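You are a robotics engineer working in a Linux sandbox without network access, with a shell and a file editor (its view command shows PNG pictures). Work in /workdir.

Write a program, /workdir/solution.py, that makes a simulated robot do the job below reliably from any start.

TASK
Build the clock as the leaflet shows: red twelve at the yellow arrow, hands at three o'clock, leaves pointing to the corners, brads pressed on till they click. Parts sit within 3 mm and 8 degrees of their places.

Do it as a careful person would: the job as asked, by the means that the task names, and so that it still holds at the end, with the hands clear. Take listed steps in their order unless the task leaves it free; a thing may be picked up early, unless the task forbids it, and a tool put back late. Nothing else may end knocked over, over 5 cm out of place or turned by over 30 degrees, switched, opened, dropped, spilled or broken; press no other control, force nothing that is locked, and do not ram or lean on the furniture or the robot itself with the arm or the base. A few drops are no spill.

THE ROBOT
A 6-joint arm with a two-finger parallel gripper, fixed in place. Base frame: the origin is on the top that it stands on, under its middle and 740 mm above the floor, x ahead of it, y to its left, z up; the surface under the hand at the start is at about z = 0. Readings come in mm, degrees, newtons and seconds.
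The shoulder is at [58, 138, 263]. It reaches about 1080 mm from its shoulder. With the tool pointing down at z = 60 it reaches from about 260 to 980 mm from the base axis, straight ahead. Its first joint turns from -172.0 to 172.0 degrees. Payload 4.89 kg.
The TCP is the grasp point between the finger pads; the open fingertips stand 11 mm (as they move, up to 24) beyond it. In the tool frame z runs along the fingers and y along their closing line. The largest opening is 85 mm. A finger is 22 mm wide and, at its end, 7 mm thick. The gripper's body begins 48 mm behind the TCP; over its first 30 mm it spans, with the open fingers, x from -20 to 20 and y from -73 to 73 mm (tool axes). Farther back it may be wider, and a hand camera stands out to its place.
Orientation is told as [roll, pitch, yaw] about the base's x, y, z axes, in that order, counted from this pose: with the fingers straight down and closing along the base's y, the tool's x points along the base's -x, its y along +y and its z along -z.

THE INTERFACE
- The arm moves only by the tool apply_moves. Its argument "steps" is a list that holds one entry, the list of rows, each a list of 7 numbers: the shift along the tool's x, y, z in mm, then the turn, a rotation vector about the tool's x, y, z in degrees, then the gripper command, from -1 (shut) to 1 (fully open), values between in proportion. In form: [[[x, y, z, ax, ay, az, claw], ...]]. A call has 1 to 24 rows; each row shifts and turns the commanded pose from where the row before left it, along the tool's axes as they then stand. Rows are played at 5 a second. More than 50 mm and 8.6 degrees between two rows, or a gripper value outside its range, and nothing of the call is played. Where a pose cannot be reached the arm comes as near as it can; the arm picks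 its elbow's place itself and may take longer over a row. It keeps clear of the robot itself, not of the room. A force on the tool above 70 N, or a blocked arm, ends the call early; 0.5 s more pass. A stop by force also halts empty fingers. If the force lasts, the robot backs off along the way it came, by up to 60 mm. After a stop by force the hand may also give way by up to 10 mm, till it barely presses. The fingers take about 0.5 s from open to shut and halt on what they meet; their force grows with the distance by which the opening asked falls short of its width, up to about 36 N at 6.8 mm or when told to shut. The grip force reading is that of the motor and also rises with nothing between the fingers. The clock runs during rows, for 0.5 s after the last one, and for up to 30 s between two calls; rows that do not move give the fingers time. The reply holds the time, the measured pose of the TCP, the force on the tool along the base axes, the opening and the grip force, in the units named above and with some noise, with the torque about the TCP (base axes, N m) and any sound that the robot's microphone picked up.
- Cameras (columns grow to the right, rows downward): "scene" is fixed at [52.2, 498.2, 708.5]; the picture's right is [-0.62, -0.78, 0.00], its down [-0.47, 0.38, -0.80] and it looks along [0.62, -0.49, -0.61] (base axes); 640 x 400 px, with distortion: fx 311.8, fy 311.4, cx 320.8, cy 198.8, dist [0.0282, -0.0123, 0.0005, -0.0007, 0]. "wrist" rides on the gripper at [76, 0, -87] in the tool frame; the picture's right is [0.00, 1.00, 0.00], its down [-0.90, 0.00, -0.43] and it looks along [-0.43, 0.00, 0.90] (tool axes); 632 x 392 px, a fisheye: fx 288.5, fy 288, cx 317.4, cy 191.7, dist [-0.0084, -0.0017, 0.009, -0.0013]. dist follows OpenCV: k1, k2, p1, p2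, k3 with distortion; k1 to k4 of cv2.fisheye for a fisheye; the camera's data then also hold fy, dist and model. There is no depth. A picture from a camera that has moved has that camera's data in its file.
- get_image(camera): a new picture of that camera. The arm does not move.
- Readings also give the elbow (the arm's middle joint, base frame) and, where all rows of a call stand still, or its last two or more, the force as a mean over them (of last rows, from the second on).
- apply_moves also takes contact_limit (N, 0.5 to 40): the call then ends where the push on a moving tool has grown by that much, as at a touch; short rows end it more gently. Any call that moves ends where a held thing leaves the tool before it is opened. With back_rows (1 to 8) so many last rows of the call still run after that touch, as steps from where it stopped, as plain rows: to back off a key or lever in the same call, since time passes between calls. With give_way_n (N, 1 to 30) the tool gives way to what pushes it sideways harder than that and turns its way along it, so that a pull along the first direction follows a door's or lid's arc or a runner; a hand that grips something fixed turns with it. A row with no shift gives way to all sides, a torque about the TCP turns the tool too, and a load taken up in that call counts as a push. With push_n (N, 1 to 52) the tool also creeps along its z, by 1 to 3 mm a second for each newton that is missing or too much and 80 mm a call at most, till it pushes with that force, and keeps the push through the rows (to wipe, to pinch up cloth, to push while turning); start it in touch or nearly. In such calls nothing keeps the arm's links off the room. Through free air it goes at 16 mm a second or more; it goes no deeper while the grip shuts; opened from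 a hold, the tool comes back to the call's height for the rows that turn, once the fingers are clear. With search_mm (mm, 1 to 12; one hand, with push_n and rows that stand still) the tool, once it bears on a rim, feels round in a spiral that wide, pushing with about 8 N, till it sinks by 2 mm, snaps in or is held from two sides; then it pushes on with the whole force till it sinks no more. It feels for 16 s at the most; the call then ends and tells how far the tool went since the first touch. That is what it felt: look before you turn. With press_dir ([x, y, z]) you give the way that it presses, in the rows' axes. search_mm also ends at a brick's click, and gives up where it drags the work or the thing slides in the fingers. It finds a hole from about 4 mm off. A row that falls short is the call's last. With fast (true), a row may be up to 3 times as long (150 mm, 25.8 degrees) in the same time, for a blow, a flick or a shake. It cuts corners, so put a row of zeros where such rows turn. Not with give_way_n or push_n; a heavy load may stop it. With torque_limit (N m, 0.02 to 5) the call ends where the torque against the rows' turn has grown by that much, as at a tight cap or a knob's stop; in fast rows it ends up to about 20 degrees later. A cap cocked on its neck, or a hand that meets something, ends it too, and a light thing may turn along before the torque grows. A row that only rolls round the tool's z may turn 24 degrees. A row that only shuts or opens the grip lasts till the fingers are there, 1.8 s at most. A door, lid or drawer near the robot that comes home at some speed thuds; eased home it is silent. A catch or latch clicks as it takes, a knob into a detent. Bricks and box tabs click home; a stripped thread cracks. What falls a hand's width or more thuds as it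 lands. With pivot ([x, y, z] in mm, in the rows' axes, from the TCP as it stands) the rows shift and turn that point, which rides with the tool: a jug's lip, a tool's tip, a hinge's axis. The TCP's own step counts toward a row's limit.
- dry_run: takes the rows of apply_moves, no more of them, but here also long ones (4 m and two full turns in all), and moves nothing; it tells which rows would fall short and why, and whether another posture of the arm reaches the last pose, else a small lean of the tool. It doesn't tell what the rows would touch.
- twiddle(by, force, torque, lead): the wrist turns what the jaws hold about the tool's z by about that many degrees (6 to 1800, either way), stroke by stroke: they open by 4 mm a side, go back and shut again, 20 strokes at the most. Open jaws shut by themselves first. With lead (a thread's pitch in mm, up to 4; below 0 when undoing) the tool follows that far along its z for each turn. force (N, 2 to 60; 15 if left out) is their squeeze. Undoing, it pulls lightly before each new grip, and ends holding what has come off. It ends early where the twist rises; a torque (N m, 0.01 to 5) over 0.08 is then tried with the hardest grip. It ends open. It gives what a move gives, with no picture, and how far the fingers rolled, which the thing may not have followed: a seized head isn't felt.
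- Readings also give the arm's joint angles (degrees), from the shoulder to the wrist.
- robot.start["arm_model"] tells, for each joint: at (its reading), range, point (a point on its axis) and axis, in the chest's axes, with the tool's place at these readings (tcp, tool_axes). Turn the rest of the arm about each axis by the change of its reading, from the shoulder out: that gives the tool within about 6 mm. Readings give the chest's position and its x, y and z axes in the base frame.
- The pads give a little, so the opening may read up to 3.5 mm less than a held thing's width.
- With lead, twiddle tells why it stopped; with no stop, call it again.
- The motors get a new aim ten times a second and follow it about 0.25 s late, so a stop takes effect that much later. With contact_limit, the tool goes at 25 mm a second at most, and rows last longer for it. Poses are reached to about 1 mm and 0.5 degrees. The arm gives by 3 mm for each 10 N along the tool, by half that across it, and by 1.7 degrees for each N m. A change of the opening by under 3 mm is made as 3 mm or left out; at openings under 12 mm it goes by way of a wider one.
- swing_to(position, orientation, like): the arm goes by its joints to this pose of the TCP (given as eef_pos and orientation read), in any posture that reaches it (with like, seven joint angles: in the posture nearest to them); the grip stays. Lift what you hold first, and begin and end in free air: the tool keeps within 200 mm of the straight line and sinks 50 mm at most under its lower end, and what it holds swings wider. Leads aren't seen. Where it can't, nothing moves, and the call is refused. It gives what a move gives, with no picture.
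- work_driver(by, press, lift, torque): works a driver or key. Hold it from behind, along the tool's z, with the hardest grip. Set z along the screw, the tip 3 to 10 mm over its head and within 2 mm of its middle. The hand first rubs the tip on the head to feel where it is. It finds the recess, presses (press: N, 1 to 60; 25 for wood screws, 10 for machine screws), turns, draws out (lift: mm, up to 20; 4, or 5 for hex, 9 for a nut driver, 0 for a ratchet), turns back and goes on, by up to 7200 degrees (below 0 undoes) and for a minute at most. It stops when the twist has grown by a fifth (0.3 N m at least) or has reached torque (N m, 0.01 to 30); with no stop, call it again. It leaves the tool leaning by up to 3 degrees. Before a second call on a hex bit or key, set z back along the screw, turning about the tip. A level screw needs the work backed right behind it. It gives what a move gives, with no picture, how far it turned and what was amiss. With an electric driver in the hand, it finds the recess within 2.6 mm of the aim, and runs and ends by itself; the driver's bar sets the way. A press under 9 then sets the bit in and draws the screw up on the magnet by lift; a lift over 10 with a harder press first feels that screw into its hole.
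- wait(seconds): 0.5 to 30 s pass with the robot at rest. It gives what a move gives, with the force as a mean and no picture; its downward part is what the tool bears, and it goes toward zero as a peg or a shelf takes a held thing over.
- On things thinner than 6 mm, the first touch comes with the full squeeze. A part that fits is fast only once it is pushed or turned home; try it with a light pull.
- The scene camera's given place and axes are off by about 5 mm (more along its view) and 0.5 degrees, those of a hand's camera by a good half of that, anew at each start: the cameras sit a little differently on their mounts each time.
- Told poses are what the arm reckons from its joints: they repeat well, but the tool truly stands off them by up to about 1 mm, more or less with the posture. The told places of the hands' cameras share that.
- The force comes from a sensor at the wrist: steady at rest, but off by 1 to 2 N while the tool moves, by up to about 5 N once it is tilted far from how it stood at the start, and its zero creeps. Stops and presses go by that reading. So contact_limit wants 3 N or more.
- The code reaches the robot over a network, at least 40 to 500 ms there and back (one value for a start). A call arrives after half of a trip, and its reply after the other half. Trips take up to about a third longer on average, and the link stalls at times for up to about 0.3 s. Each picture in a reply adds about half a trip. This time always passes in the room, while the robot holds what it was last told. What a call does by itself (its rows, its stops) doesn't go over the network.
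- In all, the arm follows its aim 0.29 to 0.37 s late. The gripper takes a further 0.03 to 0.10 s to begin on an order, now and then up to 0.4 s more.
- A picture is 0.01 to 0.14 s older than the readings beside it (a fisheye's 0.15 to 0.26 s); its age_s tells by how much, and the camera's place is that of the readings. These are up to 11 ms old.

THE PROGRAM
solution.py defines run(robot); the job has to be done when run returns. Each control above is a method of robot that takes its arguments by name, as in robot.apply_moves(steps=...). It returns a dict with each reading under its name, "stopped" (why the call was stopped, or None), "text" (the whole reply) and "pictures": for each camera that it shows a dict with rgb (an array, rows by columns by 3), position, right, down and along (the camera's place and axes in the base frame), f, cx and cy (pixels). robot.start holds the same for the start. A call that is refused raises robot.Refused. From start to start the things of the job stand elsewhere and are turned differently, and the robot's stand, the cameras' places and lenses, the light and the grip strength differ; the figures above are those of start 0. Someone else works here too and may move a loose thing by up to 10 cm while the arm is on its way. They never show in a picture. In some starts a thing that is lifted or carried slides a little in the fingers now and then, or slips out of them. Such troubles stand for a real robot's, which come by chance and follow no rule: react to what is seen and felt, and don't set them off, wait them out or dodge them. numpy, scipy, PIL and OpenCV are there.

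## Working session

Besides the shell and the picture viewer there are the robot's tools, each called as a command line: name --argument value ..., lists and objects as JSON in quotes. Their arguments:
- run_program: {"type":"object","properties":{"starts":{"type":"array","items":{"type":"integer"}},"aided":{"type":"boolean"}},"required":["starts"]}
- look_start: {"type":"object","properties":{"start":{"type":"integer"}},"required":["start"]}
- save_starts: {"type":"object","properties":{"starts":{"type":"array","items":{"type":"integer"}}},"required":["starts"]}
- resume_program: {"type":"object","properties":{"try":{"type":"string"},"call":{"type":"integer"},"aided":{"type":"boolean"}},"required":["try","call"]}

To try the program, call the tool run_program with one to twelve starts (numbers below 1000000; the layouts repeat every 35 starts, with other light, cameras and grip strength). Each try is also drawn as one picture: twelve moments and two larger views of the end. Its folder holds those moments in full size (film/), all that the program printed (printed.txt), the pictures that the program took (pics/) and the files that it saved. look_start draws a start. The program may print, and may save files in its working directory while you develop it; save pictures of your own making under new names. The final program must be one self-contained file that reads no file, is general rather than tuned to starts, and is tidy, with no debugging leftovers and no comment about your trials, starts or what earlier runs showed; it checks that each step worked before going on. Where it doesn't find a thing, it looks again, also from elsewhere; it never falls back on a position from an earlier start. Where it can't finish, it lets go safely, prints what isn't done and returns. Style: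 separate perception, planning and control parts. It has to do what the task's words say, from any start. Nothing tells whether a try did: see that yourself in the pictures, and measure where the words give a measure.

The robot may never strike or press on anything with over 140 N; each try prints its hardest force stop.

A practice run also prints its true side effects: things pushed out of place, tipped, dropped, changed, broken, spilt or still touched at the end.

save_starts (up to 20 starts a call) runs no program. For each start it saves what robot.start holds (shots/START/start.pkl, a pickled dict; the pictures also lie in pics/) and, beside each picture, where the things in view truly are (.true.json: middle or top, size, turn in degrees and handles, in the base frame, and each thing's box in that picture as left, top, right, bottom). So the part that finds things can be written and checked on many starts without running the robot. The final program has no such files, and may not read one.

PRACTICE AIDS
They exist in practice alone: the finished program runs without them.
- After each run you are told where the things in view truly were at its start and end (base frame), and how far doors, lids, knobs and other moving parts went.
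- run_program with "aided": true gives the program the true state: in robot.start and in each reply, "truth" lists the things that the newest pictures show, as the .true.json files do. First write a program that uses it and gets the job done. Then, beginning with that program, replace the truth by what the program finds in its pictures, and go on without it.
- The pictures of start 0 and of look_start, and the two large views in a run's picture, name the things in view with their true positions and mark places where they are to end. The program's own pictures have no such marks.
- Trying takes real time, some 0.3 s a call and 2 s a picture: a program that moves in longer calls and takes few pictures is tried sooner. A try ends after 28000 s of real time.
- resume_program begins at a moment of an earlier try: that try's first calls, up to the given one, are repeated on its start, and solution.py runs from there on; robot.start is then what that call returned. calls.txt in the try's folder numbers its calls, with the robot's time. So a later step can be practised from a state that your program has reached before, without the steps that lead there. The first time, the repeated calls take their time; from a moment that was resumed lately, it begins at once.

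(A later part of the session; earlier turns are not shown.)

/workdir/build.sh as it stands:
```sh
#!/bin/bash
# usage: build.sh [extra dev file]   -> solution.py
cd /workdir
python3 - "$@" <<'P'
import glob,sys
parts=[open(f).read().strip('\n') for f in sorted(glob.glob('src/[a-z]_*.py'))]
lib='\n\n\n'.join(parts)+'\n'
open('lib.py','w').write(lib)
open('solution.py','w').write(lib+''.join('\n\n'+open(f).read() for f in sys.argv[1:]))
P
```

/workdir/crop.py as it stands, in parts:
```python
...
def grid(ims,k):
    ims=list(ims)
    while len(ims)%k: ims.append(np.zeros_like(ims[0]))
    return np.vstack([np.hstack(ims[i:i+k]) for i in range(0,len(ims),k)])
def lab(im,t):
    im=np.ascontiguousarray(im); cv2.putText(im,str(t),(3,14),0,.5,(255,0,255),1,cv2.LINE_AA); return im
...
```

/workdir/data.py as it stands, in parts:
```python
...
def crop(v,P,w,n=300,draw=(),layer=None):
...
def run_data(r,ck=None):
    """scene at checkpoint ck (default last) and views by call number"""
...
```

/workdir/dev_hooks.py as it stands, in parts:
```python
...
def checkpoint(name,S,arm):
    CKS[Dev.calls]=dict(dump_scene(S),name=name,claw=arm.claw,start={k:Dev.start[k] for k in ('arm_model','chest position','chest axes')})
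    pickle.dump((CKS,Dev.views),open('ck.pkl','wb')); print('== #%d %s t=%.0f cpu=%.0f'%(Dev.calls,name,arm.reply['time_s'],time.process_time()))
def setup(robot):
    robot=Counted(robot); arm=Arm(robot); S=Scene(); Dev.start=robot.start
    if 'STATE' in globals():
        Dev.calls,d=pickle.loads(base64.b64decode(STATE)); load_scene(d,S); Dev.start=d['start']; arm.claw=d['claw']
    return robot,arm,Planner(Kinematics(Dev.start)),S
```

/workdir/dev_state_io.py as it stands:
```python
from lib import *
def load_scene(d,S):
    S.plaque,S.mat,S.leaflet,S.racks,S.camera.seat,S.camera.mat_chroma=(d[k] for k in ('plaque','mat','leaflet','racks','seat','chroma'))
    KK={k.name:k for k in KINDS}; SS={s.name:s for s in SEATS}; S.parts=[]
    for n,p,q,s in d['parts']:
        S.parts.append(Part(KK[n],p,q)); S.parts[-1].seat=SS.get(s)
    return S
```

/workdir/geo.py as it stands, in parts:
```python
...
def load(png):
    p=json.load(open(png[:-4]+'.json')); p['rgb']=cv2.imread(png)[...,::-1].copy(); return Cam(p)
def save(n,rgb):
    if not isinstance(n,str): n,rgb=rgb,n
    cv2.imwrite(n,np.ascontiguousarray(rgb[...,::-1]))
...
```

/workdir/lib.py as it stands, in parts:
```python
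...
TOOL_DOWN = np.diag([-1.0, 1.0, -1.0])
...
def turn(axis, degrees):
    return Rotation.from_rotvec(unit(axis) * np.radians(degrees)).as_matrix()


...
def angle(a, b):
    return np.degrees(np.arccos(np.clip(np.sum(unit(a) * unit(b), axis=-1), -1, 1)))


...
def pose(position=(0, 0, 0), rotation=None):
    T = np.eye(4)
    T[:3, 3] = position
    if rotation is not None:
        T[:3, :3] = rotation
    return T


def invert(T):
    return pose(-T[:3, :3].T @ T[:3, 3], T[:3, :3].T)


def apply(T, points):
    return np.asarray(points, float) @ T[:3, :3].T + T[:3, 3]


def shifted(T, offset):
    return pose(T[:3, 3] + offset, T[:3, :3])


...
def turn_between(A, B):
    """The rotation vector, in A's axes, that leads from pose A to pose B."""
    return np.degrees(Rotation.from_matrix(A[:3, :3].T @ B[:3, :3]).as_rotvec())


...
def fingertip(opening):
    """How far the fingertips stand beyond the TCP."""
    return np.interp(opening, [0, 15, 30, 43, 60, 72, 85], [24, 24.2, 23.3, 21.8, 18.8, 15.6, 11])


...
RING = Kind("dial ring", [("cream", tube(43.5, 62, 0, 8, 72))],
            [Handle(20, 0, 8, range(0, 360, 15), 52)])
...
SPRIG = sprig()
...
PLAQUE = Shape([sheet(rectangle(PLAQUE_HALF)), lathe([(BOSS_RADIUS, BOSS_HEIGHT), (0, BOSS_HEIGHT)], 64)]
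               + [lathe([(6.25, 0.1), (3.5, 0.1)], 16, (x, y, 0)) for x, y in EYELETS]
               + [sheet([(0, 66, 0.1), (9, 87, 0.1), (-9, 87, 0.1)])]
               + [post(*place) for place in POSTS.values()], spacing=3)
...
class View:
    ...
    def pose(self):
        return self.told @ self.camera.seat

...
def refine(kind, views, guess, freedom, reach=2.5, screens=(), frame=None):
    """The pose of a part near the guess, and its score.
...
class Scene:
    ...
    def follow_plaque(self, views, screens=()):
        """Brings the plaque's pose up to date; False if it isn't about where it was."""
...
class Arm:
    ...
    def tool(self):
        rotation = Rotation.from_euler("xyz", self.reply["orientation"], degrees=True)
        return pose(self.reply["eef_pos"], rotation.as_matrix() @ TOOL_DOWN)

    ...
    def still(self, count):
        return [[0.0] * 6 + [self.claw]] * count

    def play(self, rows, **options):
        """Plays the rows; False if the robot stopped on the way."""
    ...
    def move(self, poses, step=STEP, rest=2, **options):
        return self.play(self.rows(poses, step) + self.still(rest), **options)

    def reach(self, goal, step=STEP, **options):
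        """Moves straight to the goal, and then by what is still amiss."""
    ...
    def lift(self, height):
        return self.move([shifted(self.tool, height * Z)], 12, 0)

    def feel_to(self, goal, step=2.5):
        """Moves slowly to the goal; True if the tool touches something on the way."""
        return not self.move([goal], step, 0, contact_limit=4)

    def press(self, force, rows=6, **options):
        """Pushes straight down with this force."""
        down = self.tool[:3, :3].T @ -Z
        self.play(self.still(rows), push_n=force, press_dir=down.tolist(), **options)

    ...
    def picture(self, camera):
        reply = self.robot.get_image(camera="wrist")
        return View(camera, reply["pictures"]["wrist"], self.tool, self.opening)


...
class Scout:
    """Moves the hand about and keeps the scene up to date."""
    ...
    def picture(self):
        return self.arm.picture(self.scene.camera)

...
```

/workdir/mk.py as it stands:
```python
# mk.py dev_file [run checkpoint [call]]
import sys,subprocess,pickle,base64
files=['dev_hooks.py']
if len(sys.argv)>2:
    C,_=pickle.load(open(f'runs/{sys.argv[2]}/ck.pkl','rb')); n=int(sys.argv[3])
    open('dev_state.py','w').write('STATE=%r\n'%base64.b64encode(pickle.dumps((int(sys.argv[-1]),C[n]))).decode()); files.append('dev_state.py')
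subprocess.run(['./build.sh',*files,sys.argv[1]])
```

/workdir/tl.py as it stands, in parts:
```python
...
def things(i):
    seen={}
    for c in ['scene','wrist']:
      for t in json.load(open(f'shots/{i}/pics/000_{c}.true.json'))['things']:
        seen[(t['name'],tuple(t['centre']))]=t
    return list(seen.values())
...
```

```bash
cd /workdir && cat tl.py; python3 -c "
import json
d=json.load(open('shots/2/pics/000_scene.true.json')) if False else None
import glob; print(glob.glob('shots/2/**',recursive=True))
f=[x for x in glob.glob('shots/2/**',recursive=True) if x.endswith('true.json')]
for x in f:
    d=json.load(open(x)); 
    for t in (d['things'] if isinstance(d,dict) else d): print(t)
    break
"
```

```text
import json,pickle,numpy as np
def things(i):
    seen={}
    for c in ['scene','wrist']:
      for t in json.load(open(f'shots/{i}/pics/000_{c}.true.json'))['things']:
        seen[(t['name'],tuple(t['centre']))]=t
    return list(seen.values())
if __name__=='__main__':
  for i in range(40):
    T=things(i)
    s=pickle.load(open(f'shots/{i}/start.pkl','rb'))
    p=[t for t in T if t['name']=='clock plaque'][0]
    a=np.radians(p['yaw']+45*0); 
    print(i,len(T),'plq',p['centre'],p['yaw'],'eef',s['eef_pos'],s['orientation'],'chest',s['chest position'],'cam',s['pictures']['scene']['position'], s['pictures']['wrist']['f'])
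    print('     ',[(t['name'].split()[0]+t['name'].split()[-1][:2],t['tilt'],t['foot_top_z'][0]) for t in T if t['tilt']>2])
['shots/2/', 'shots/2/start.pkl', 'shots/2/pics', 'shots/2/pics/000_wrist.true.json', 'shots/2/pics/000_scene.png', 'shots/2/pics/000_wrist.json', 'shots/2/pics/000_scene.json', 'shots/2/pics/000_scene.true.json', 'shots/2/pics/000_wrist.png']
{'name': 'clock plaque', 'centre': [442.0, 53.0, 35.0], 'size': [260.0, 190.0, 54.0], 'yaw': -135.0, 'tilt': 0, 'foot_top_z': [8.0, 63.0], 'box': [361, -40, 551, 182]}
{'name': 'cream dial ring', 'centre': [283.0, -120.0, 12.0], 'size': [124.0, 124.0, 8.0], 'yaw': -95.0, 'tilt': 0, 'foot_top_z': [8.0, 16.0], 'box': [314, -75, 412, 9]}
{'name': 'short hour hand', 'centre': [565.0, 218.0, 13.0], 'size': [14.0, 41.0, 9.0], 'yaw': -45.0, 'tilt': 0, 'foot_top_z': [8.0, 17.0], 'box': [525, 150, 535, 167]}
{'name': 'long minute hand', 'centre': [632.0, 285.0, 12.0], 'size': [14.0, 60.0, 9.0], 'yaw': -45.0, 'tilt': 0, 'foot_top_z': [8.0, 17.0], 'box': [539, 181, 549, 201]}
{'name': 'gold gear', 'centre': [682.0, 95.0, 14.0], 'size': [55.0, 55.0, 12.0], 'yaw': -135.0, 'tilt': 0, 'foot_top_z': [8.0, 20.0], 'box': [452, 203, 480, 231]}
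{'name': 'teal gear', 'centre': [619.0, 159.0, 14.0], 'size': [47.0, 47.0, 12.0], 'yaw': -135.0, 'tilt': 0, 'foot_top_z': [8.0, 20.0], 'box': [491, 172, 512, 198]}
{'name': 'orange gear', 'centre': [801.0, 92.0, 10.0], 'size': [57.0, 57.0, 12.0], 'yaw': 66.0, 'tilt': 9, 'foot_top_z': [-1.0, 22.0], 'box': [447, 254, 464, 274]}
{'name': 'wooden bobbin', 'centre': [725.0, 176.0, 15.0], 'size': [16.0, 16.0, 13.0], 'yaw': -49.0, 'tilt': 0, 'foot_top_z': [8.0, 21.0], 'box': [490, 230, 500, 241]}
{'name': 'white gear', 'centre': [822.0, 240.0, 14.0], 'size': [39.0, 39.0, 12.0], 'yaw': -67.0, 'tilt': 0, 'foot_top_z': [8.0, 20.0], 'box': [495, 261, 511, 276]}
{'name': 'wooden bobbin', 'centre': [740.0, 231.0, 15.0], 'size': [16.0, 16.0, 13.0], 'yaw': 14.0, 'tilt': 0, 'foot_top_z': [8.0, 21.0], 'box': [508, 235, 518, 246]}
{'name': 'red cast flower', 'centre': [385.0, -216.0, 28.0], 'size': [35.0, 35.0, 32.0], 'yaw': -135.0, 'tilt': 0, 'foot_top_z': [12.0, 44.0], 'box': [272, 13, 303, 42]}
{'name': 'yellow cast flower', 'centre': [323.0, -377.0, 16.0], 'size': [35.0, 35.0, 32.0], 'yaw': 35.0, 'tilt': 0, 'foot_top_z': [0.0, 32.0], 'box': [163, -15, 194, 15]}
{'name': 'red cast flower', 'centre': [354.0, -309.0, 24.0], 'size': [35.0, 35.0, 32.0], 'yaw': 159.0, 'tilt': 0, 'foot_top_z': [8.0, 40.0], 'box': [204, -3, 235, 27]}
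{'name': 'blue cast flower', 'centre': [435.0, -166.0, 28.0], 'size': [35.0, 35.0, 32.0], 'yaw': -135.0, 'tilt': 0, 'foot_top_z': [12.0, 44.0], 'box': [311, 49, 341, 78]}
{'name': 'green leaf sprig', 'centre': [173.0, -193.0, 26.0], 'size': [34.0, 44.0, 28.0], 'yaw': 135.0, 'tilt': 0, 'foot_top_z': [12.0, 40.0], 'box': [292, -115, 319, -94]}
{'name': 'green leaf sprig', 'centre': [223.0, -243.0, 26.0], 'size': [34.0, 44.0, 28.0], 'yaw': 135.0, 'tilt': 0, 'foot_top_z': [12.0, 40.0], 'box': [253, -88, 284, -63]}
```

```bash
cd /workdir && cat > t.py <<'E'
from data import *
S,V=run_data('017_start2')
print([n for n in V.numbers if n>400])
leaf=[p for p in S.parts if p.kind is SPRIG and p.seat is None][0]
print(leaf.pose, leaf.tilt)
ims=[]
for n in [n for n in V.numbers if n>400][:15]:
    v=V[n]
    if n<424: P=apply(v.tool,(0,0,22))
    elif n<436: P=apply(v.tool,(0,0,22))
    else: P=leaf.middle
    ims.append(lab(crop(v,P,70,300),str(n)))
save('v/a.png',grid(ims,5))
E
python3 t.py; cat crop.py | head -40
python3 - <<'E'
import sys; sys.path.insert(0,'/workdir')
from tl import *
import os; os.chdir('/workdir')
for i in range(35):
    for t in things(i):
        if 'leaf sprig' in t['name'] and t['tilt']>2: print(i,t['centre'],t['size'],t['yaw'],t['tilt'],t['foot_top_z'])
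E
```

```text
[402, 407, 410, 413, 418, 423, 427, 429, 432, 444, 446, 448, 451, 453, 455, 457, 459, 461, 464, 466, 469, 471, 473, 475, 477, 479, 481, 483, 485]
[[ -0.04   0.09   1.   552.05]
 [  0.48  -0.87   0.1  278.94]
 [  0.88   0.48  -0.    16.24]
 [  0.     0.     0.     1.  ]] 90.20615672088526
from geo import *
def persp(c,P,w,n=400,img=None):
    """virtual pinhole view centred on P, w mm wide"""
    P=np.array(P,float); d=P-c.p; d/=np.linalg.norm(d)
    ex=np.cross(d,[0,0,1.]); 
    if np.linalg.norm(ex)<.1: ex=-c.R[0]
    ex/=np.linalg.norm(ex); ey=np.cross(ex,d)
    return c.ortho(P,ex,ey,w,w,w/n-1e-9,img)
def grid(ims,k):
    ims=list(ims)
    while len(ims)%k: ims.append(np.zeros_like(ims[0]))
    return np.vstack([np.hstack(ims[i:i+k]) for i in range(0,len(ims),k)])
def lab(im,t):
    im=np.ascontiguousarray(im); cv2.putText(im,str(t),(3,14),0,.5,(255,0,255),1,cv2.LINE_AA); return im
def bright(im,g=.7): return (255*(im/255.)**g).astype(np.uint8)
0 [236.0, 85.0, 12.0] [34.0, 44.0, 28.0] -71.0 172 [-4.0, 29.0]
0 [422.0, -306.0, 14.0] [34.0, 44.0, 28.0] 5.0 90 [-11.0, 40.0]
1 [160.0, -299.0, 14.0] [34.0, 44.0, 28.0] -65.0 90 [-11.0, 40.0]
4 [215.0, -271.0, 19.0] [34.0, 44.0, 28.0] 107.0 67 [-8.0, 47.0]
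5 [212.0, -294.0, 22.0] [34.0, 44.0, 28.0] -44.0 90 [-4.0, 48.0]
7 [374.0, -332.0, 14.0] [34.0, 44.0, 28.0] -95.0 90 [-11.0, 40.0]
8 [274.0, -259.0, 22.0] [34.0, 44.0, 28.0] 58.0 90 [-4.0, 48.0]
9 [494.0, -213.0, 14.0] [34.0, 44.0, 28.0] 117.0 90 [-11.0, 40.0]
10 [105.0, -532.0, 14.0] [34.0, 44.0, 28.0] -70.0 90 [-11.0, 40.0]
12 [320.0, -387.0, 14.0] [34.0, 44.0, 28.0] 89.0 90 [-11.0, 40.0]
13 [181.0, -322.0, 12.0] [34.0, 44.0, 28.0] -112.0 172 [-4.0, 29.0]
14 [263.0, -273.0, 22.0] [34.0, 44.0, 28.0] 73.0 90 [-4.0, 48.0]
15 [179.0, -313.0, 14.0] [34.0, 44.0, 28.0] -122.0 90 [-11.0, 40.0]
16 [179.0, -323.0, 15.0] [34.0, 44.0, 28.0] 28.0 90 [-10.0, 40.0]
17 [195.0, -289.0, 9.0] [34.0, 44.0, 28.0] -40.0 24 [-15.0, 33.0]
18 [250.0, -257.0, 12.0] [34.0, 44.0, 28.0] 12.0 172 [-4.0, 29.0]
20 [210.0, -258.0, 20.0] [34.0, 44.0, 28.0] 5.0 67 [-7.0, 47.0]
21 [134.0, -334.0, 16.0] [34.0, 44.0, 28.0] 170.0 85 [-4.0, 36.0]
22 [310.0, -405.0, 15.0] [34.0, 44.0, 28.0] 86.0 90 [-10.0, 40.0]
23 [54.0, -364.0, 23.0] [34.0, 44.0, 28.0] -105.0 90 [-2.0, 48.0]
24 [82.0, -330.0, 21.0] [34.0, 44.0, 28.0] -69.0 4 [5.0, 36.0]
26 [12.0, -482.0, 14.0] [34.0, 44.0, 28.0] 158.0 90 [-11.0, 40.0]
27 [445.0, -268.0, 14.0] [34.0, 44.0, 28.0] 81.0 90 [-11.0, 40.0]
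28 [212.0, -268.0, 15.0] [34.0, 44.0, 28.0] 96.0 40 [-13.0, 42.0]
29 [218.0, -270.0, 13.0] [34.0, 44.0, 28.0] 58.0 38 [-15.0, 41.0]
30 [212.0, -271.0, 12.0] [34.0, 44.0, 28.0] 17.0 172 [-5.0, 29.0]
31 [78.0, -329.0, 21.0] [34.0, 44.0, 28.0] -83.0 4 [5.0, 36.0]
34 [7.0, -359.0, 14.0] [34.0, 44.0, 28.0] -93.0 90 [-11.0, 40.0]
```

View /workdir/v/a.png

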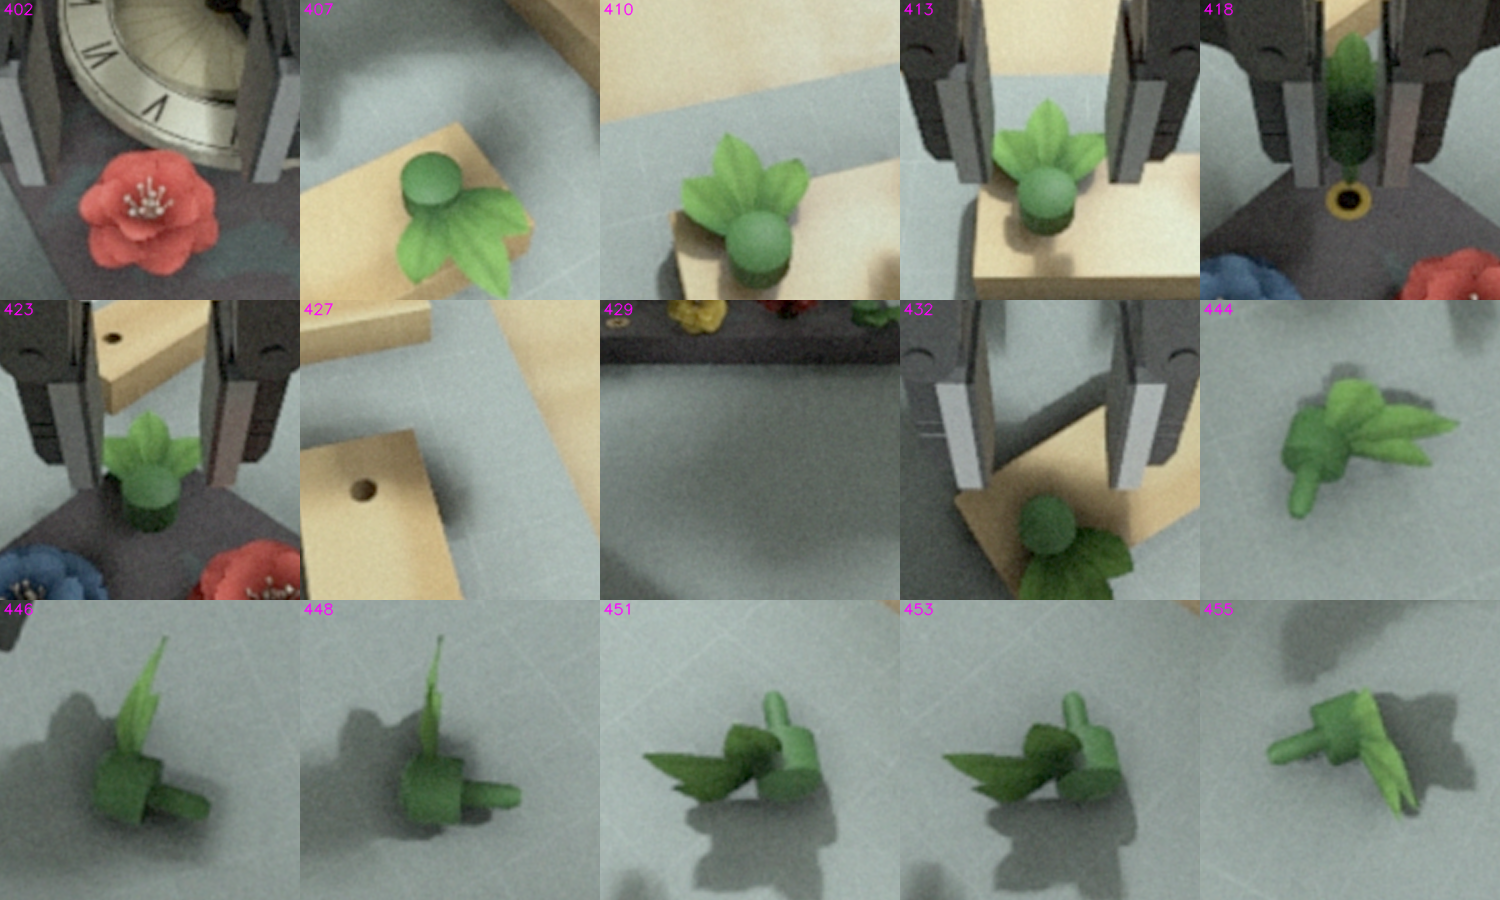

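```bash
cd /workdir && for r in 012 013 014 015 016; do echo == $r; grep -n -A16 "dial ring t=" runs/${r}_start2/printed.txt | cut -c1-330 | grep -v "reach \[" | tail -9; done; grep -n "rim\|search" runs/01[2-6]_start2/printed.txt | cut -c1-330 | head -20
```

```text
== 012
== 013
== 014
== 015
8-  File "solution.py", line 2097, in run
9-    if not B.fill(seat): print('FAILED',seat.name); break
10-           ~~~~~~^^^^^^
11-  File "solution.py", line 1918, in fill
12-    self.lay_better(part, space)
13-    ~~~~~~~~~~~~~~~^^^^^^^^^^^^^
14-  File "solution.py", line 2041, in lay_better
15-    raise RuntimeError("rest")
16-RuntimeError: rest
== 016
9-    measured [-0.02  0.13 -0.09] [0. 0. 0.]
10-    grip 19.2 [-0.4   0.49 -0.4 ]
11-    plaque 0.82
12-    in hand (0.54, 0.6) (array([ 0.01, -0.35, -0.9 ]), array([ 0.19,  0.56, -0.  ]))
13-    above [0.84 0.43]
14-    rim 5.02
15-   #92 {'push_n': 9, 'press_dir': [-0.003490651415223732, 0.008726482333333374, 0.9999558309539394], 'search_mm': 5} [414.9, 7.0, 60.0] F [-1.2, -1.1, 1.7] op 19.2 16.9 {'the tool went since the first touch': '[-2.2, -0.9, 0.0]', 'stopped in row 6': 'it sank and bears again, or is held from two sides; the commanded pose is no
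16-    searched 4.72 [-1.36 -0.67]
17-    height 4.72 3.82
runs/016_start2/printed.txt:14:    rim 5.02
runs/016_start2/printed.txt:15:   #92 {'push_n': 9, 'press_dir': [-0.003490651415223732, 0.008726482333333374, 0.9999558309539394], 'search_mm': 5} [414.9, 7.0, 60.0] F [-1.2, -1.1, 1.7] op 19.2 16.9 {'the tool went since the first touch': '[-2.2, -0.9, 0.0]', 'stopped in row 6': 'it sank and bears again, or is held from two sid
runs/016_start2/printed.txt:16:    searched 4.72 [-1.36 -0.67]
```

```bash
cd /workdir && cat > t.py <<'E'
from data import *
S,V=run_data('017_start2',95)
print([n for n in V.numbers if 55<n<100])
ims=[]
for n in [n for n in V.numbers if 80<n<96]:
    v=V[n]
    if 15<v.opening<22:
        grasp=pose((50.23,13.46,3.5),turn(Z,15-90)@TOOL_DOWN)@pose(-fingertip(20)*Z)
        best=[]
        for s in (0,180):
            g=grasp@pose(rotation=turn(Z,s)); guess=v.tool@invert(g)
            frame=v.tool@pose((fingertip(20)-5)*Z)
            for fr in ([1,.1,0,0,0,0],[2,.3,2,6,6,0],[3,3,3,6,6,0]):
                T,sc=refine(RING,[v],guess,fr,4,(),frame)
                print(n,s,fr,round(sc,2),apply(invert(v.tool),T[:3,3]),turn_between(guess,T),angle(T[:3,2],Z)); best.append((sc,T))
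        T=max(best,key=lambda b:b[0])[1]
        ims.append(crop(v,T[:3,3],170,750,[(RING,T),(PLAQUE,S.plaque)]))
        ims.append(crop(v,T[:3,3],170,750))
save('v/a.png',grid(ims,2))
E
python3 t.py
```

```text
[58, 61, 64, 68, 78, 80, 83, 88, 94, 97]
88 0 [1, 0.1, 0, 0, 0, 0] 0.03 [  0.63 -52.    27.4 ] [ 0.  0. -0.] 0.22360673629427585
88 0 [2, 0.3, 2, 6, 6, 0] 0.04 [  0.01 -51.88  27.58] [-1.15  0.99  0.  ] 1.6364668923927999
88 0 [3, 3, 3, 6, 6, 0] 0.04 [ -0.11 -50.96  27.03] [-2.64  0.68  0.  ] 2.7433168515304622
88 180 [1, 0.1, 0, 0, 0, 0] 0.51 [-0.59 52.   27.4 ] [ 0.  0. -0.] 0.22360673629427585
88 180 [2, 0.3, 2, 6, 6, 0] 0.63 [-0.66 51.73 26.38] [ 0.58  0.48 -0.  ] 0.591188986670259
88 180 [3, 3, 3, 6, 6, 0] 0.63 [-0.65 51.72 26.37] [0.54 0.48 0.  ] 0.5619444794703564
```

View /workdir/v/a.png

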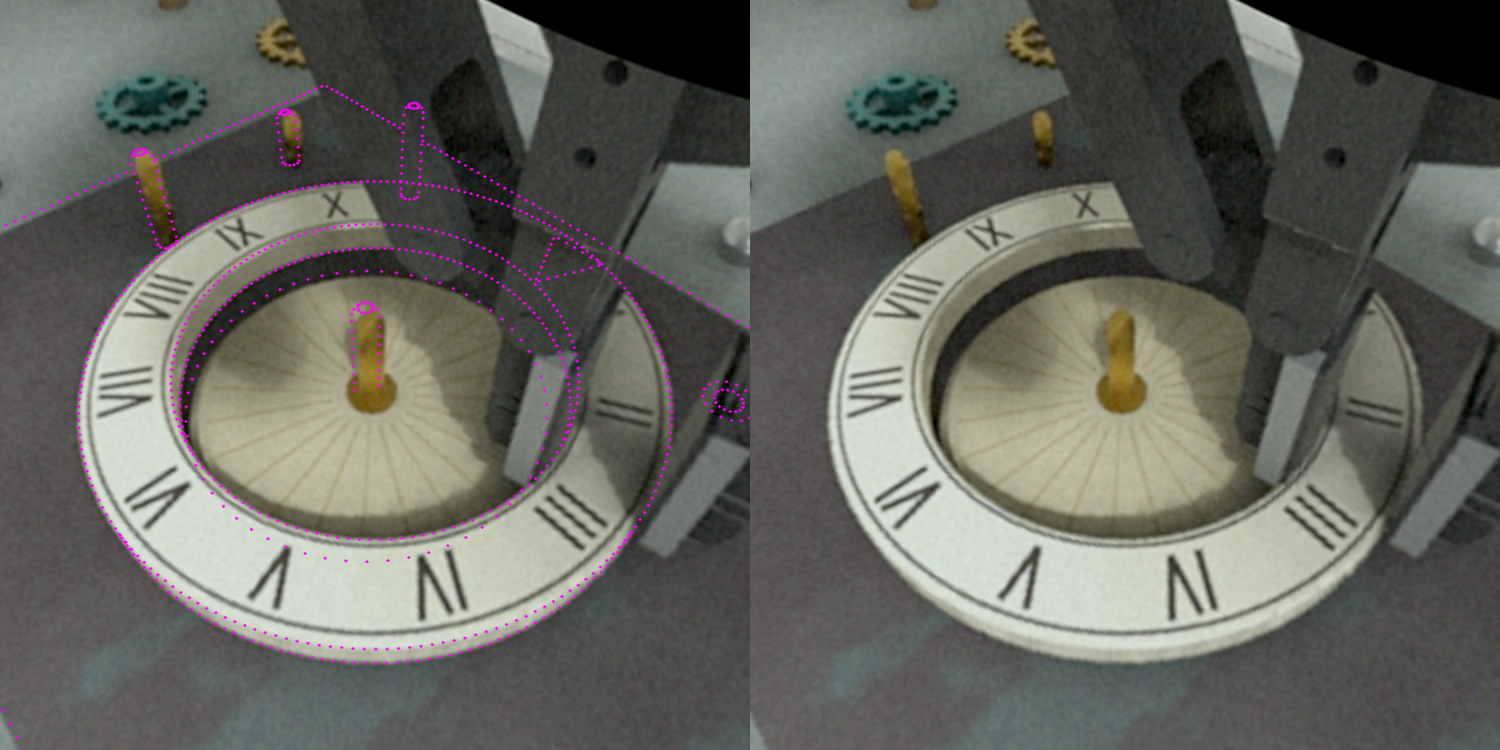

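```bash
cd /workdir && ls runs/016_start2; cat runs/016_start2/printed.txt | cut -c1-420 | sed -n 12,24p; sed -n 80,96p runs/017_start2/calls.txt | cut -c1-200
```

```text
calls.txt
ck.pkl
film
film.png
pics
printed.txt
solution.py
    in hand (0.54, 0.6) (array([ 0.01, -0.35, -0.9 ]), array([ 0.19,  0.56, -0.  ]))
    above [0.84 0.43]
    rim 5.02
   #92 {'push_n': 9, 'press_dir': [-0.003490651415223732, 0.008726482333333374, 0.9999558309539394], 'search_mm': 5} [414.9, 7.0, 60.0] F [-1.2, -1.1, 1.7] op 19.2 16.9 {'the tool went since the first touch': '[-2.2, -0.9, 0.0]', 'stopped in row 6': 'it sank and bears again, or is held from two sides; the commanded pose is now the measured one'}
    searched 4.72 [-1.36 -0.67]
    height 4.72 3.82
dial ring: the part has slipped out of the fingers
dial ring: there is no way to grip the part
dial ring: there is no way to grip the part
dial ring: there is no way to grip the part
dial ring: there is no way to grip the part
dial ring: there is no way to grip the part
dial ring: there is no way to grip the part
80 194.4 s get_image
81 199.4 s apply_moves
82 203.7 s apply_moves
83 204.0 s get_image
84 206.9 s apply_moves
85 208.9 s apply_moves
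86 210.1 s apply_moves
87 213.9 s apply_moves
88 214.2 s get_image
89 216.0 s apply_moves
90 217.8 s apply_moves
91 235.3 s apply_moves
92 237.8 s apply_moves
93 239.8 s apply_moves
94 240.1 s get_image
95 241.7 s apply_moves
96 246.8 s apply_moves
```

```bash
cd /workdir && cat > dev_x.py <<'E'
def run(robot):
    robot,arm,P,S=setup(robot); scout=Scout(arm,P,S); arm.claw=-1
    S.parts=[p for p in S.parts if p.kind is not RING]
    v=scout.picture()
    g=pose((50.23,13.46,3.5),turn(Z,15-90)@TOOL_DOWN)@pose(-fingertip(20)*Z)@pose(rotation=turn(Z,180))
    T,sc=refine(RING,[v],v.tool@invert(g),[2,.3,2,3,3,0],4,(),v.tool@pose((fingertip(20)-5)*Z))
    S.follow_plaque([v],[apply(T,RING.solid)])
    print(sc,T[:3,3],S.plaque[:3,3],S.log, T[:3,2])
    tool=shifted(v.tool,S.plaque[:3,3]-T[:3,3])
    for dx,dy in [(0,0),(1,0),(2,0),(-1,0),(-2,0),(-3,0),(0,1),(0,2),(0,-1),(0,-2)]:
        arm.reach(shifted(tool,9*Z)@pose((dx,dy,0)),12)
        t=arm.feel_to(shifted(arm.tool,-10*Z),1.0)
        print(dx,dy,t,apply(invert(tool),arm.tool[:3,3]),arm.reply['force'],arm.reply['ft_torque'])
        arm.lift(7)
E
python3 mk.py dev_x.py 017_start2 95 88
```

```text
(no output)
```

resume_program --try "017_start2" --call 87

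```text
start 2: the program ran to its end; ended at 285 s after 47 calls; force stops 0; side effects: clock dial is still touched; picture: runs/018_start2/film.png
truly, at the start (base frame, mm): clock plaque middle [442.0, 53.0, 35.0], turned -135.0 degrees; cream dial ring middle [283.0, -120.0, 12.0], turned -95.0 degrees; short hour hand middle [565.0, 218.0, 13.0], turned -45.0 degrees; long minute hand middle [632.0, 285.0, 12.0], turned -45.0 degrees; gold gear middle [682.0, 95.0, 14.0], turned -135.0 degrees; teal gear middle [619.0, 159.0, 14.0], turned -135.0 degrees; orange gear middle [801.0, 92.0, 10.0], turned 66.0 degrees; wooden bobbin middle [725.0, 176.0, 15.0], turned -49.0 degrees; white gear middle [822.0, 240.0, 14.0], turned -67.0 degrees; wooden bobbin middle [740.0, 231.0, 15.0], turned 14.0 degrees; red cast flower middle [385.0, -216.0, 28.0], turned -135.0 degrees; yellow cast flower middle [323.0, -377.0, 16.0], turned 35.0 degrees; red cast flower middle [354.0, -309.0, 24.0], turned 159.0 degrees; blue cast flower middle [435.0, -166.0, 28.0], turned -135.0 degrees; green leaf sprig middle [173.0, -193.0, 26.0], turned 135.0 degrees; green leaf sprig middle [223.0, -243.0, 26.0], turned 135.0 degrees
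truly, at the end (base frame, mm): clock plaque middle [442.0, 53.0, 35.0], turned -135.0 degrees; cream dial ring middle [441.0, 52.0, 45.0], turned -135.0 degrees; short hour hand middle [565.0, 218.0, 13.0], turned -45.0 degrees; long minute hand middle [632.0, 285.0, 12.0], turned -45.0 degrees; gold gear middle [682.0, 95.0, 14.0], turned -135.0 degrees; teal gear middle [619.0, 159.0, 14.0], turned -135.0 degrees; orange gear middle [801.0, 92.0, 10.0], turned 66.0 degrees; wooden bobbin middle [725.0, 176.0, 15.0], turned -49.0 degrees; white gear middle [822.0, 240.0, 14.0], turned -67.0 degrees; wooden bobbin middle [740.0, 231.0, 15.0], turned 14.0 degrees; red cast flower middle [385.0, -216.0, 28.0], turned -135.0 degrees; yellow cast flower middle [323.0, -377.0, 16.0], turned 35.0 degrees; red cast flower middle [354.0, -309.0, 24.0], turned 159.0 degrees; blue cast flower middle [435.0, -166.0, 28.0], turned -135.0 degrees; green leaf sprig middle [173.0, -193.0, 26.0], turned 135.0 degrees; silver brad middle [618.0, 56.0, 14.0], turned 93.0 degrees
0.4873397236227972 [440.79  52.22  44.11] [441.57  52.81  28.2 ] 0.8478921524405832 [-0.01  0.    1.  ]
    reach [ 0.67  0.21 -0.01] [0. 0. 0.]
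    reach [-0.85  0.15 -0.01] [ 0.1  0.  -0. ]
    reach [0.76 0.16 0.49] [ 0.1  0.  -0. ]
0 0 True [ 0.55  0.16 -5.01] [-0.1, -0.1, 0.2] [0.01, -0.02, 0.01]
    reach [-0.54  0.45  0.29] [ 0.1  0.  -0. ]
1 0 True [ 0.51  0.29 -4.91] [-0.3, -0.2, 0.4] [0.0, -0.04, 0.01]
    reach [-0.66  0.98  0.29] [ 0.1  0.  -0. ]
    reach [ 0.81 -0.88  0.5 ] [ 0.1  0.  -0. ]
    reach [-0.76  0.81 -0.31] [ 0.1  0.  -0. ]
2 0 True [ 1.1   0.53 -5.01] [-0.1, -0.6, 0.6] [0.06, -0.04, -0.01]
    reach [0.67 0.67 0.39] [ 0.1  0.  -0. ]
    reach [-0.89 -0.86  0.69] [ 0.1  0.  -0. ]
    reach [ 0.64  0.22 -0.81] [ 0.1  0.  -0. ]
-1 0 True [-0.35  0.2  -4.91] [-0.3, -0.1, 0.2] [0.0, -0.05, 0.0]
    reach [-1.    0.22  0.29] [ 0.1  0.  -0. ]
    reach [0.61 0.23 0.29] [ 0.1  0.  -0. ]
    reach [-0.73  0.3   0.69] [ 0.1  0.  -0. ]
-2 0 True [-2.53  0.4  -5.01] [-0.5, 0.1, 0.3] [0.0, -0.06, 0.0]
    reach [-0.52  0.52  0.58] [ 0.1  0.  -0. ]
-3 0 True [-3.7   0.37 -4.92] [-0.2, 0.1, 0.1] [0.0, 0.0, 0.01]
    reach [0.91 0.45 0.49] [ 0.1  0.  -0. ]
    reach [-0.65  0.53 -0.51] [ 0.1  0.  -0. ]
    reach [ 0.11 -0.35  0.99] [ 0.1  0.  -0. ]
0 1 True [ 0.07  0.54 -4.91] [-0.6, 0.0, 0.3] [-0.01, -0.06, 0.0]
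    reach [ 0.95 -0.68  0.09] [ 0.1  0.  -0. ]
    reach [-0.41  0.77  0.28] [ 0.1  0.  -0. ]
    reach [-0.44 -0.7  -0.21] [ 0.1  0.  -0. ]
0 2 True [-0.8   1.03 -4.91] [-0.5, 0.0, 0.5] [-0.01, -0.04, 0.0]
    reach [0.86 0.53 0.2 ] [ 0.1  0.  -0. ]
    reach [-0.77 -0.73  0.6 ] [ 0.1  0.  -0. ]
    reach [ 0.16 -0.11 -1.  ] [ 0.1  0.  -0. ]
0 -1 True [ 0.51 -0.51 -4.9 ] [-0.3, -0.1, 0.1] [0.0, -0.06, 0.01]
    reach [-0.44  0.65 -0.3 ] [ 0.1  0.  -0. ]
    reach [-0.51 -0.68  0.2 ] [0. 0. 0.]
    reach [ 0.55 -0.24  0.4 ] [ 0.1  0.  -0. ]
0 -2 True [ 0.23 -1.62 -4.9 ] [0.0, -0.3, 0.1] [0.08, -0.11, -0.01]
```

```bash
cd /workdir && cat > dev_x.py <<'E'
def run(robot):
    robot,arm,P,S=setup(robot); arm.claw=-1
    T0=arm.tool; print(arm.reply['orientation'])
    def go(r,rest=1):
        arm.play([list(r)+[0,0,0,-1]]+arm.still(rest)); print(r,rest,arm.reply['eef_pos'],apply(invert(T0),arm.tool[:3,3]),arm.reply['orientation'])
    for k in range(8): go((0.3,0,0))
    for k in range(3): go((-1,0,0)); go((1,0,0))
    go((0,0,0)); go((0,0,0))
    for k in range(4): go((-1,0,0),4)
    for k in range(4): go((0,1,0),4)
    for k in range(4): go((0,-0.5,0),4)
E
python3 mk.py dev_x.py 017_start2 95 87
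```

```text
(no output)
```

resume_program --try "017_start2" --call 87

```text
start 2: the program ran to its end; ended at 260 s after 28 calls; force stops 0; side effects: clock dial is still touched; picture: runs/019_start2/film.png
truly, at the start (base frame, mm): clock plaque middle [442.0, 53.0, 35.0], turned -135.0 degrees; cream dial ring middle [283.0, -120.0, 12.0], turned -95.0 degrees; short hour hand middle [565.0, 218.0, 13.0], turned -45.0 degrees; long minute hand middle [632.0, 285.0, 12.0], turned -45.0 degrees; gold gear middle [682.0, 95.0, 14.0], turned -135.0 degrees; teal gear middle [619.0, 159.0, 14.0], turned -135.0 degrees; orange gear middle [801.0, 92.0, 10.0], turned 66.0 degrees; wooden bobbin middle [725.0, 176.0, 15.0], turned -49.0 degrees; white gear middle [822.0, 240.0, 14.0], turned -67.0 degrees; wooden bobbin middle [740.0, 231.0, 15.0], turned 14.0 degrees; red cast flower middle [385.0, -216.0, 28.0], turned -135.0 degrees; yellow cast flower middle [323.0, -377.0, 16.0], turned 35.0 degrees; red cast flower middle [354.0, -309.0, 24.0], turned 159.0 degrees; blue cast flower middle [435.0, -166.0, 28.0], turned -135.0 degrees; green leaf sprig middle [173.0, -193.0, 26.0], turned 135.0 degrees; green leaf sprig middle [223.0, -243.0, 26.0], turned 135.0 degrees
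truly, at the end (base frame, mm): clock plaque middle [442.0, 53.0, 35.0], turned -135.0 degrees; cream dial ring middle [444.0, 53.0, 48.0], turned -135.0 degrees; short hour hand middle [565.0, 218.0, 13.0], turned -45.0 degrees; long minute hand middle [632.0, 285.0, 12.0], turned -45.0 degrees; gold gear middle [682.0, 95.0, 14.0], turned -135.0 degrees; teal gear middle [619.0, 159.0, 14.0], turned -135.0 degrees; orange gear middle [801.0, 92.0, 10.0], turned 66.0 degrees; wooden bobbin middle [725.0, 176.0, 15.0], turned -49.0 degrees; white gear middle [822.0, 240.0, 14.0], turned -67.0 degrees; wooden bobbin middle [740.0, 231.0, 15.0], turned 14.0 degrees; red cast flower middle [385.0, -216.0, 28.0], turned -135.0 degrees; yellow cast flower middle [323.0, -377.0, 16.0], turned 35.0 degrees; red cast flower middle [354.0, -309.0, 24.0], turned 159.0 degrees; blue cast flower middle [435.0, -166.0, 28.0], turned -135.0 degrees; green leaf sprig middle [173.0, -193.0, 26.0], turned 135.0 degrees; green leaf sprig middle [223.0, -243.0, 26.0], turned 135.0 degrees
[-0.2, 0.1, -29.5]
(0.3, 0, 0) 1 [415.0, 7.3, 71.1] [-0.05 -0.09  0.  ] [-0.3, 0.1, -29.5]
(0.3, 0, 0) 1 [415.0, 7.4, 71.1] [0. 0. 0.] [-0.3, 0.1, -29.5]
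(0.3, 0, 0) 1 [414.8, 8.2, 70.8] [0.57 0.6  0.3 ] [-0.3, 0.1, -29.5]
(0.3, 0, 0) 1 [414.8, 8.2, 70.8] [0.57 0.6  0.3 ] [-0.3, 0.1, -29.5]
(0.3, 0, 0) 1 [414.0, 7.9, 71.3] [ 1.12 -0.06 -0.2 ] [-0.3, 0.1, -29.5]
(0.3, 0, 0) 1 [414.0, 7.9, 71.3] [ 1.12 -0.06 -0.2 ] [-0.3, 0.1, -29.5]
(0.3, 0, 0) 1 [413.7, 9.2, 71.2] [ 2.02  0.93 -0.1 ] [-0.3, 0.1, -29.5]
(0.3, 0, 0) 1 [412.9, 8.5, 71.0] [ 2.37 -0.08  0.1 ] [-0.3, 0.1, -29.5]
(-1, 0, 0) 1 [414.0, 8.0, 70.7] [1.17 0.03 0.4 ] [-0.3, 0.1, -29.5]
(1, 0, 0) 1 [412.9, 8.1, 71.4] [ 2.17 -0.43 -0.29] [-0.2, 0.1, -29.5]
(-1, 0, 0) 1 [413.7, 8.6, 70.9] [1.72 0.4  0.2 ] [-0.3, 0.1, -29.5]
(1, 0, 0) 1 [413.7, 8.6, 70.9] [1.72 0.4  0.2 ] [-0.3, 0.1, -29.5]
(-1, 0, 0) 1 [413.7, 8.6, 70.9] [1.72 0.4  0.2 ] [-0.3, 0.1, -29.5]
(1, 0, 0) 1 [413.7, 8.6, 70.9] [1.72 0.4  0.2 ] [-0.3, 0.1, -29.5]
(0, 0, 0) 1 [413.7, 8.6, 70.9] [1.72 0.4  0.2 ] [-0.3, 0.1, -29.5]
(0, 0, 0) 1 [413.7, 8.6, 70.9] [1.72 0.4  0.2 ] [-0.3, 0.1, -29.5]
(-1, 0, 0) 4 [413.7, 8.6, 70.9] [1.72 0.4  0.2 ] [-0.3, 0.1, -29.5]
(-1, 0, 0) 4 [415.1, 8.1, 71.0] [0.26 0.66 0.1 ] [-0.3, 0.1, -29.5]
(-1, 0, 0) 4 [415.4, 6.9, 70.7] [-0.6  -0.24  0.4 ] [-0.3, 0.1, -29.5]
(-1, 0, 0) 4 [416.3, 6.1, 71.0] [-1.77 -0.49  0.1 ] [-0.3, 0.1, -29.5]
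(0, 1, 0) 4 [416.9, 7.5, 71.2] [-1.6   1.02 -0.11] [-0.3, 0.1, -29.5]
(0, 1, 0) 4 [417.5, 8.5, 71.0] [-1.63  2.19  0.09] [-0.3, 0.1, -29.5]
(0, 1, 0) 4 [418.4, 9.1, 71.3] [-2.12  3.15 -0.21] [-0.3, 0.1, -29.5]
(0, 1, 0) 4 [418.8, 10.1, 71.0] [-1.98  4.22  0.08] [-0.3, 0.1, -29.5]
(0, -0.5, 0) 4 [418.0, 9.7, 70.8] [-1.48  3.48  0.29] [-0.3, 0.1, -29.5]
(0, -0.5, 0) 4 [418.0, 9.7, 70.8] [-1.48  3.48  0.29] [-0.3, 0.1, -29.5]
(0, -0.5, 0) 4 [418.3, 8.8, 70.6] [-2.18  2.85  0.49] [-0.3, 0.1, -29.5]
(0, -0.5, 0) 4 [417.7, 8.4, 71.2] [-1.86  2.2  -0.11] [-0.3, 0.1, -29.5]
```

```bash
cd /workdir && cat > dev_x.py <<'E'
def run(robot):
    robot,arm,P,S=setup(robot); scout=Scout(arm,P,S); arm.claw=-1
    S.parts=[p for p in S.parts if p.kind is not RING]
    v=scout.picture()
    g=pose((50.23,13.46,3.5),turn(Z,15-90)@TOOL_DOWN)@pose(-fingertip(20)*Z)@pose(rotation=turn(Z,180))
    T,sc=refine(RING,[v],v.tool@invert(g),[2,.3,2,3,3,0],4,(),v.tool@pose((fingertip(20)-5)*Z))
    S.follow_plaque([v],[apply(T,RING.solid)])
    tool=shifted(v.tool,S.plaque[:3,3]-T[:3,3])
    for dx,dy in [(0,0),(2.5,0),(-2.5,0),(0,2.5),(0,-2.5)]:
        arm.move([shifted(tool,9*Z)@pose((dx,dy,0))],12,3)
        F0,M0=np.array(arm.reply['force']),np.array(arm.reply['ft_torque'])
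        t=arm.feel_to(shifted(arm.tool,-10*Z),1.0)
        h=apply(invert(tool),arm.tool[:3,3])
        arm.press(4,6)
        F,M=arm.reply['force']-F0,(arm.reply['ft_torque']-M0)*1000
        r=np.cross(F,M)/(F@F)
        print(dx,dy,h,apply(invert(tool),arm.tool[:3,3]),F@tool[:3,:3],'contact',r@tool[:3,:3],turn_between(tool,arm.tool))
        scout.picture()
        arm.lift(7)
    checkpoint('x',S,arm)
E
python3 mk.py dev_x.py 017_start2 95 87
```

```text
(no output)
```

resume_program --try "017_start2" --call 87

```text
start 2: the program ran to its end; ended at 254 s after 26 calls; force stops 0; side effects: clock dial is still touched; picture: runs/020_start2/film.png
truly, at the start (base frame, mm): clock plaque middle [442.0, 53.0, 35.0], turned -135.0 degrees; cream dial ring middle [283.0, -120.0, 12.0], turned -95.0 degrees; short hour hand middle [565.0, 218.0, 13.0], turned -45.0 degrees; long minute hand middle [632.0, 285.0, 12.0], turned -45.0 degrees; gold gear middle [682.0, 95.0, 14.0], turned -135.0 degrees; teal gear middle [619.0, 159.0, 14.0], turned -135.0 degrees; orange gear middle [801.0, 92.0, 10.0], turned 66.0 degrees; wooden bobbin middle [725.0, 176.0, 15.0], turned -49.0 degrees; white gear middle [822.0, 240.0, 14.0], turned -67.0 degrees; wooden bobbin middle [740.0, 231.0, 15.0], turned 14.0 degrees; red cast flower middle [385.0, -216.0, 28.0], turned -135.0 degrees; yellow cast flower middle [323.0, -377.0, 16.0], turned 35.0 degrees; red cast flower middle [354.0, -309.0, 24.0], turned 159.0 degrees; blue cast flower middle [435.0, -166.0, 28.0], turned -135.0 degrees; green leaf sprig middle [173.0, -193.0, 26.0], turned 135.0 degrees; green leaf sprig middle [223.0, -243.0, 26.0], turned 135.0 degrees
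truly, at the end (base frame, mm): clock plaque middle [442.0, 53.0, 35.0], turned -135.0 degrees; cream dial ring middle [441.0, 52.0, 44.0], turned -136.0 degrees; short hour hand middle [565.0, 218.0, 13.0], turned -45.0 degrees; long minute hand middle [632.0, 285.0, 12.0], turned -45.0 degrees; gold gear middle [682.0, 95.0, 14.0], turned -135.0 degrees; teal gear middle [619.0, 159.0, 14.0], turned -135.0 degrees; orange gear middle [801.0, 92.0, 10.0], turned 66.0 degrees; wooden bobbin middle [725.0, 176.0, 15.0], turned -49.0 degrees; white gear middle [822.0, 240.0, 14.0], turned -67.0 degrees; wooden bobbin middle [740.0, 231.0, 15.0], turned 14.0 degrees; red cast flower middle [385.0, -216.0, 28.0], turned -135.0 degrees; yellow cast flower middle [323.0, -377.0, 16.0], turned 35.0 degrees; red cast flower middle [354.0, -309.0, 24.0], turned 159.0 degrees; blue cast flower middle [435.0, -166.0, 28.0], turned -135.0 degrees; green leaf sprig middle [173.0, -193.0, 26.0], turned 135.0 degrees; silver brad middle [618.0, 56.0, 14.0], turned 93.0 degrees
0 0 [ 0.28  0.29 -5.09] [ 0.28  0.29 -4.99] [ 0.9  -0.87 -3.8 ] contact [-16.63  28.52 -10.46] [0. 0. 0.]
2.5 0 [ 1.4   0.24 -4.88] [ 1.4   0.24 -4.78] [-0.16 -0.72 -4.  ] contact [ 4.84 35.06 -6.53] [-0.1  0.   0.2]
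-2.5 0 [-2.22 -0.47 -4.89] [-2.45 -0.68 -4.79] [ 0.46 -0.84 -3.9 ] contact [13.8  37.85 -6.57] [-0.1 -0.  -0. ]
0 2.5 [-0.1   1.43 -6.19] [-0.04  1.74 -6.19] [ 0.27 -4.42 -4.48] contact [-21.91 -18.47  16.85] [ 0.3 -0.1  0.2]
0 -2.5 [ 0.32 -1.68 -4.88] [ 0.32 -1.68 -4.78] [ 0.51 -0.76 -4.1 ] contact [ 4.82 28.32 -4.63] [-0.4 -0.1  0.2]
== #113 x t=254 cpu=1
```

```bash
cd /workdir && cat > t.py <<'E'
from data import *
S,V=run_data('020_start2')
print(V.numbers)
ims=[]
for n in (V.numbers[1],V.numbers[4]):
    v=V[n]
    ims.append(crop(v,apply(v.tool,(0,30,10)),130,700,[(PLAQUE,S.plaque)] if not ims else []))
save('v/a.png',grid(ims,2))
E
python3 t.py; ls runs/020_start2/film
```

```text
[88, 92, 97, 102, 107, 112]
00_210s.png
01_210s.png
02_222s.png
03_222s.png
04_222s.png
05_235s.png
06_235s.png
07_248s.png
08_248s.png
09_248s.png
10_254s.png
11_254s.png
```

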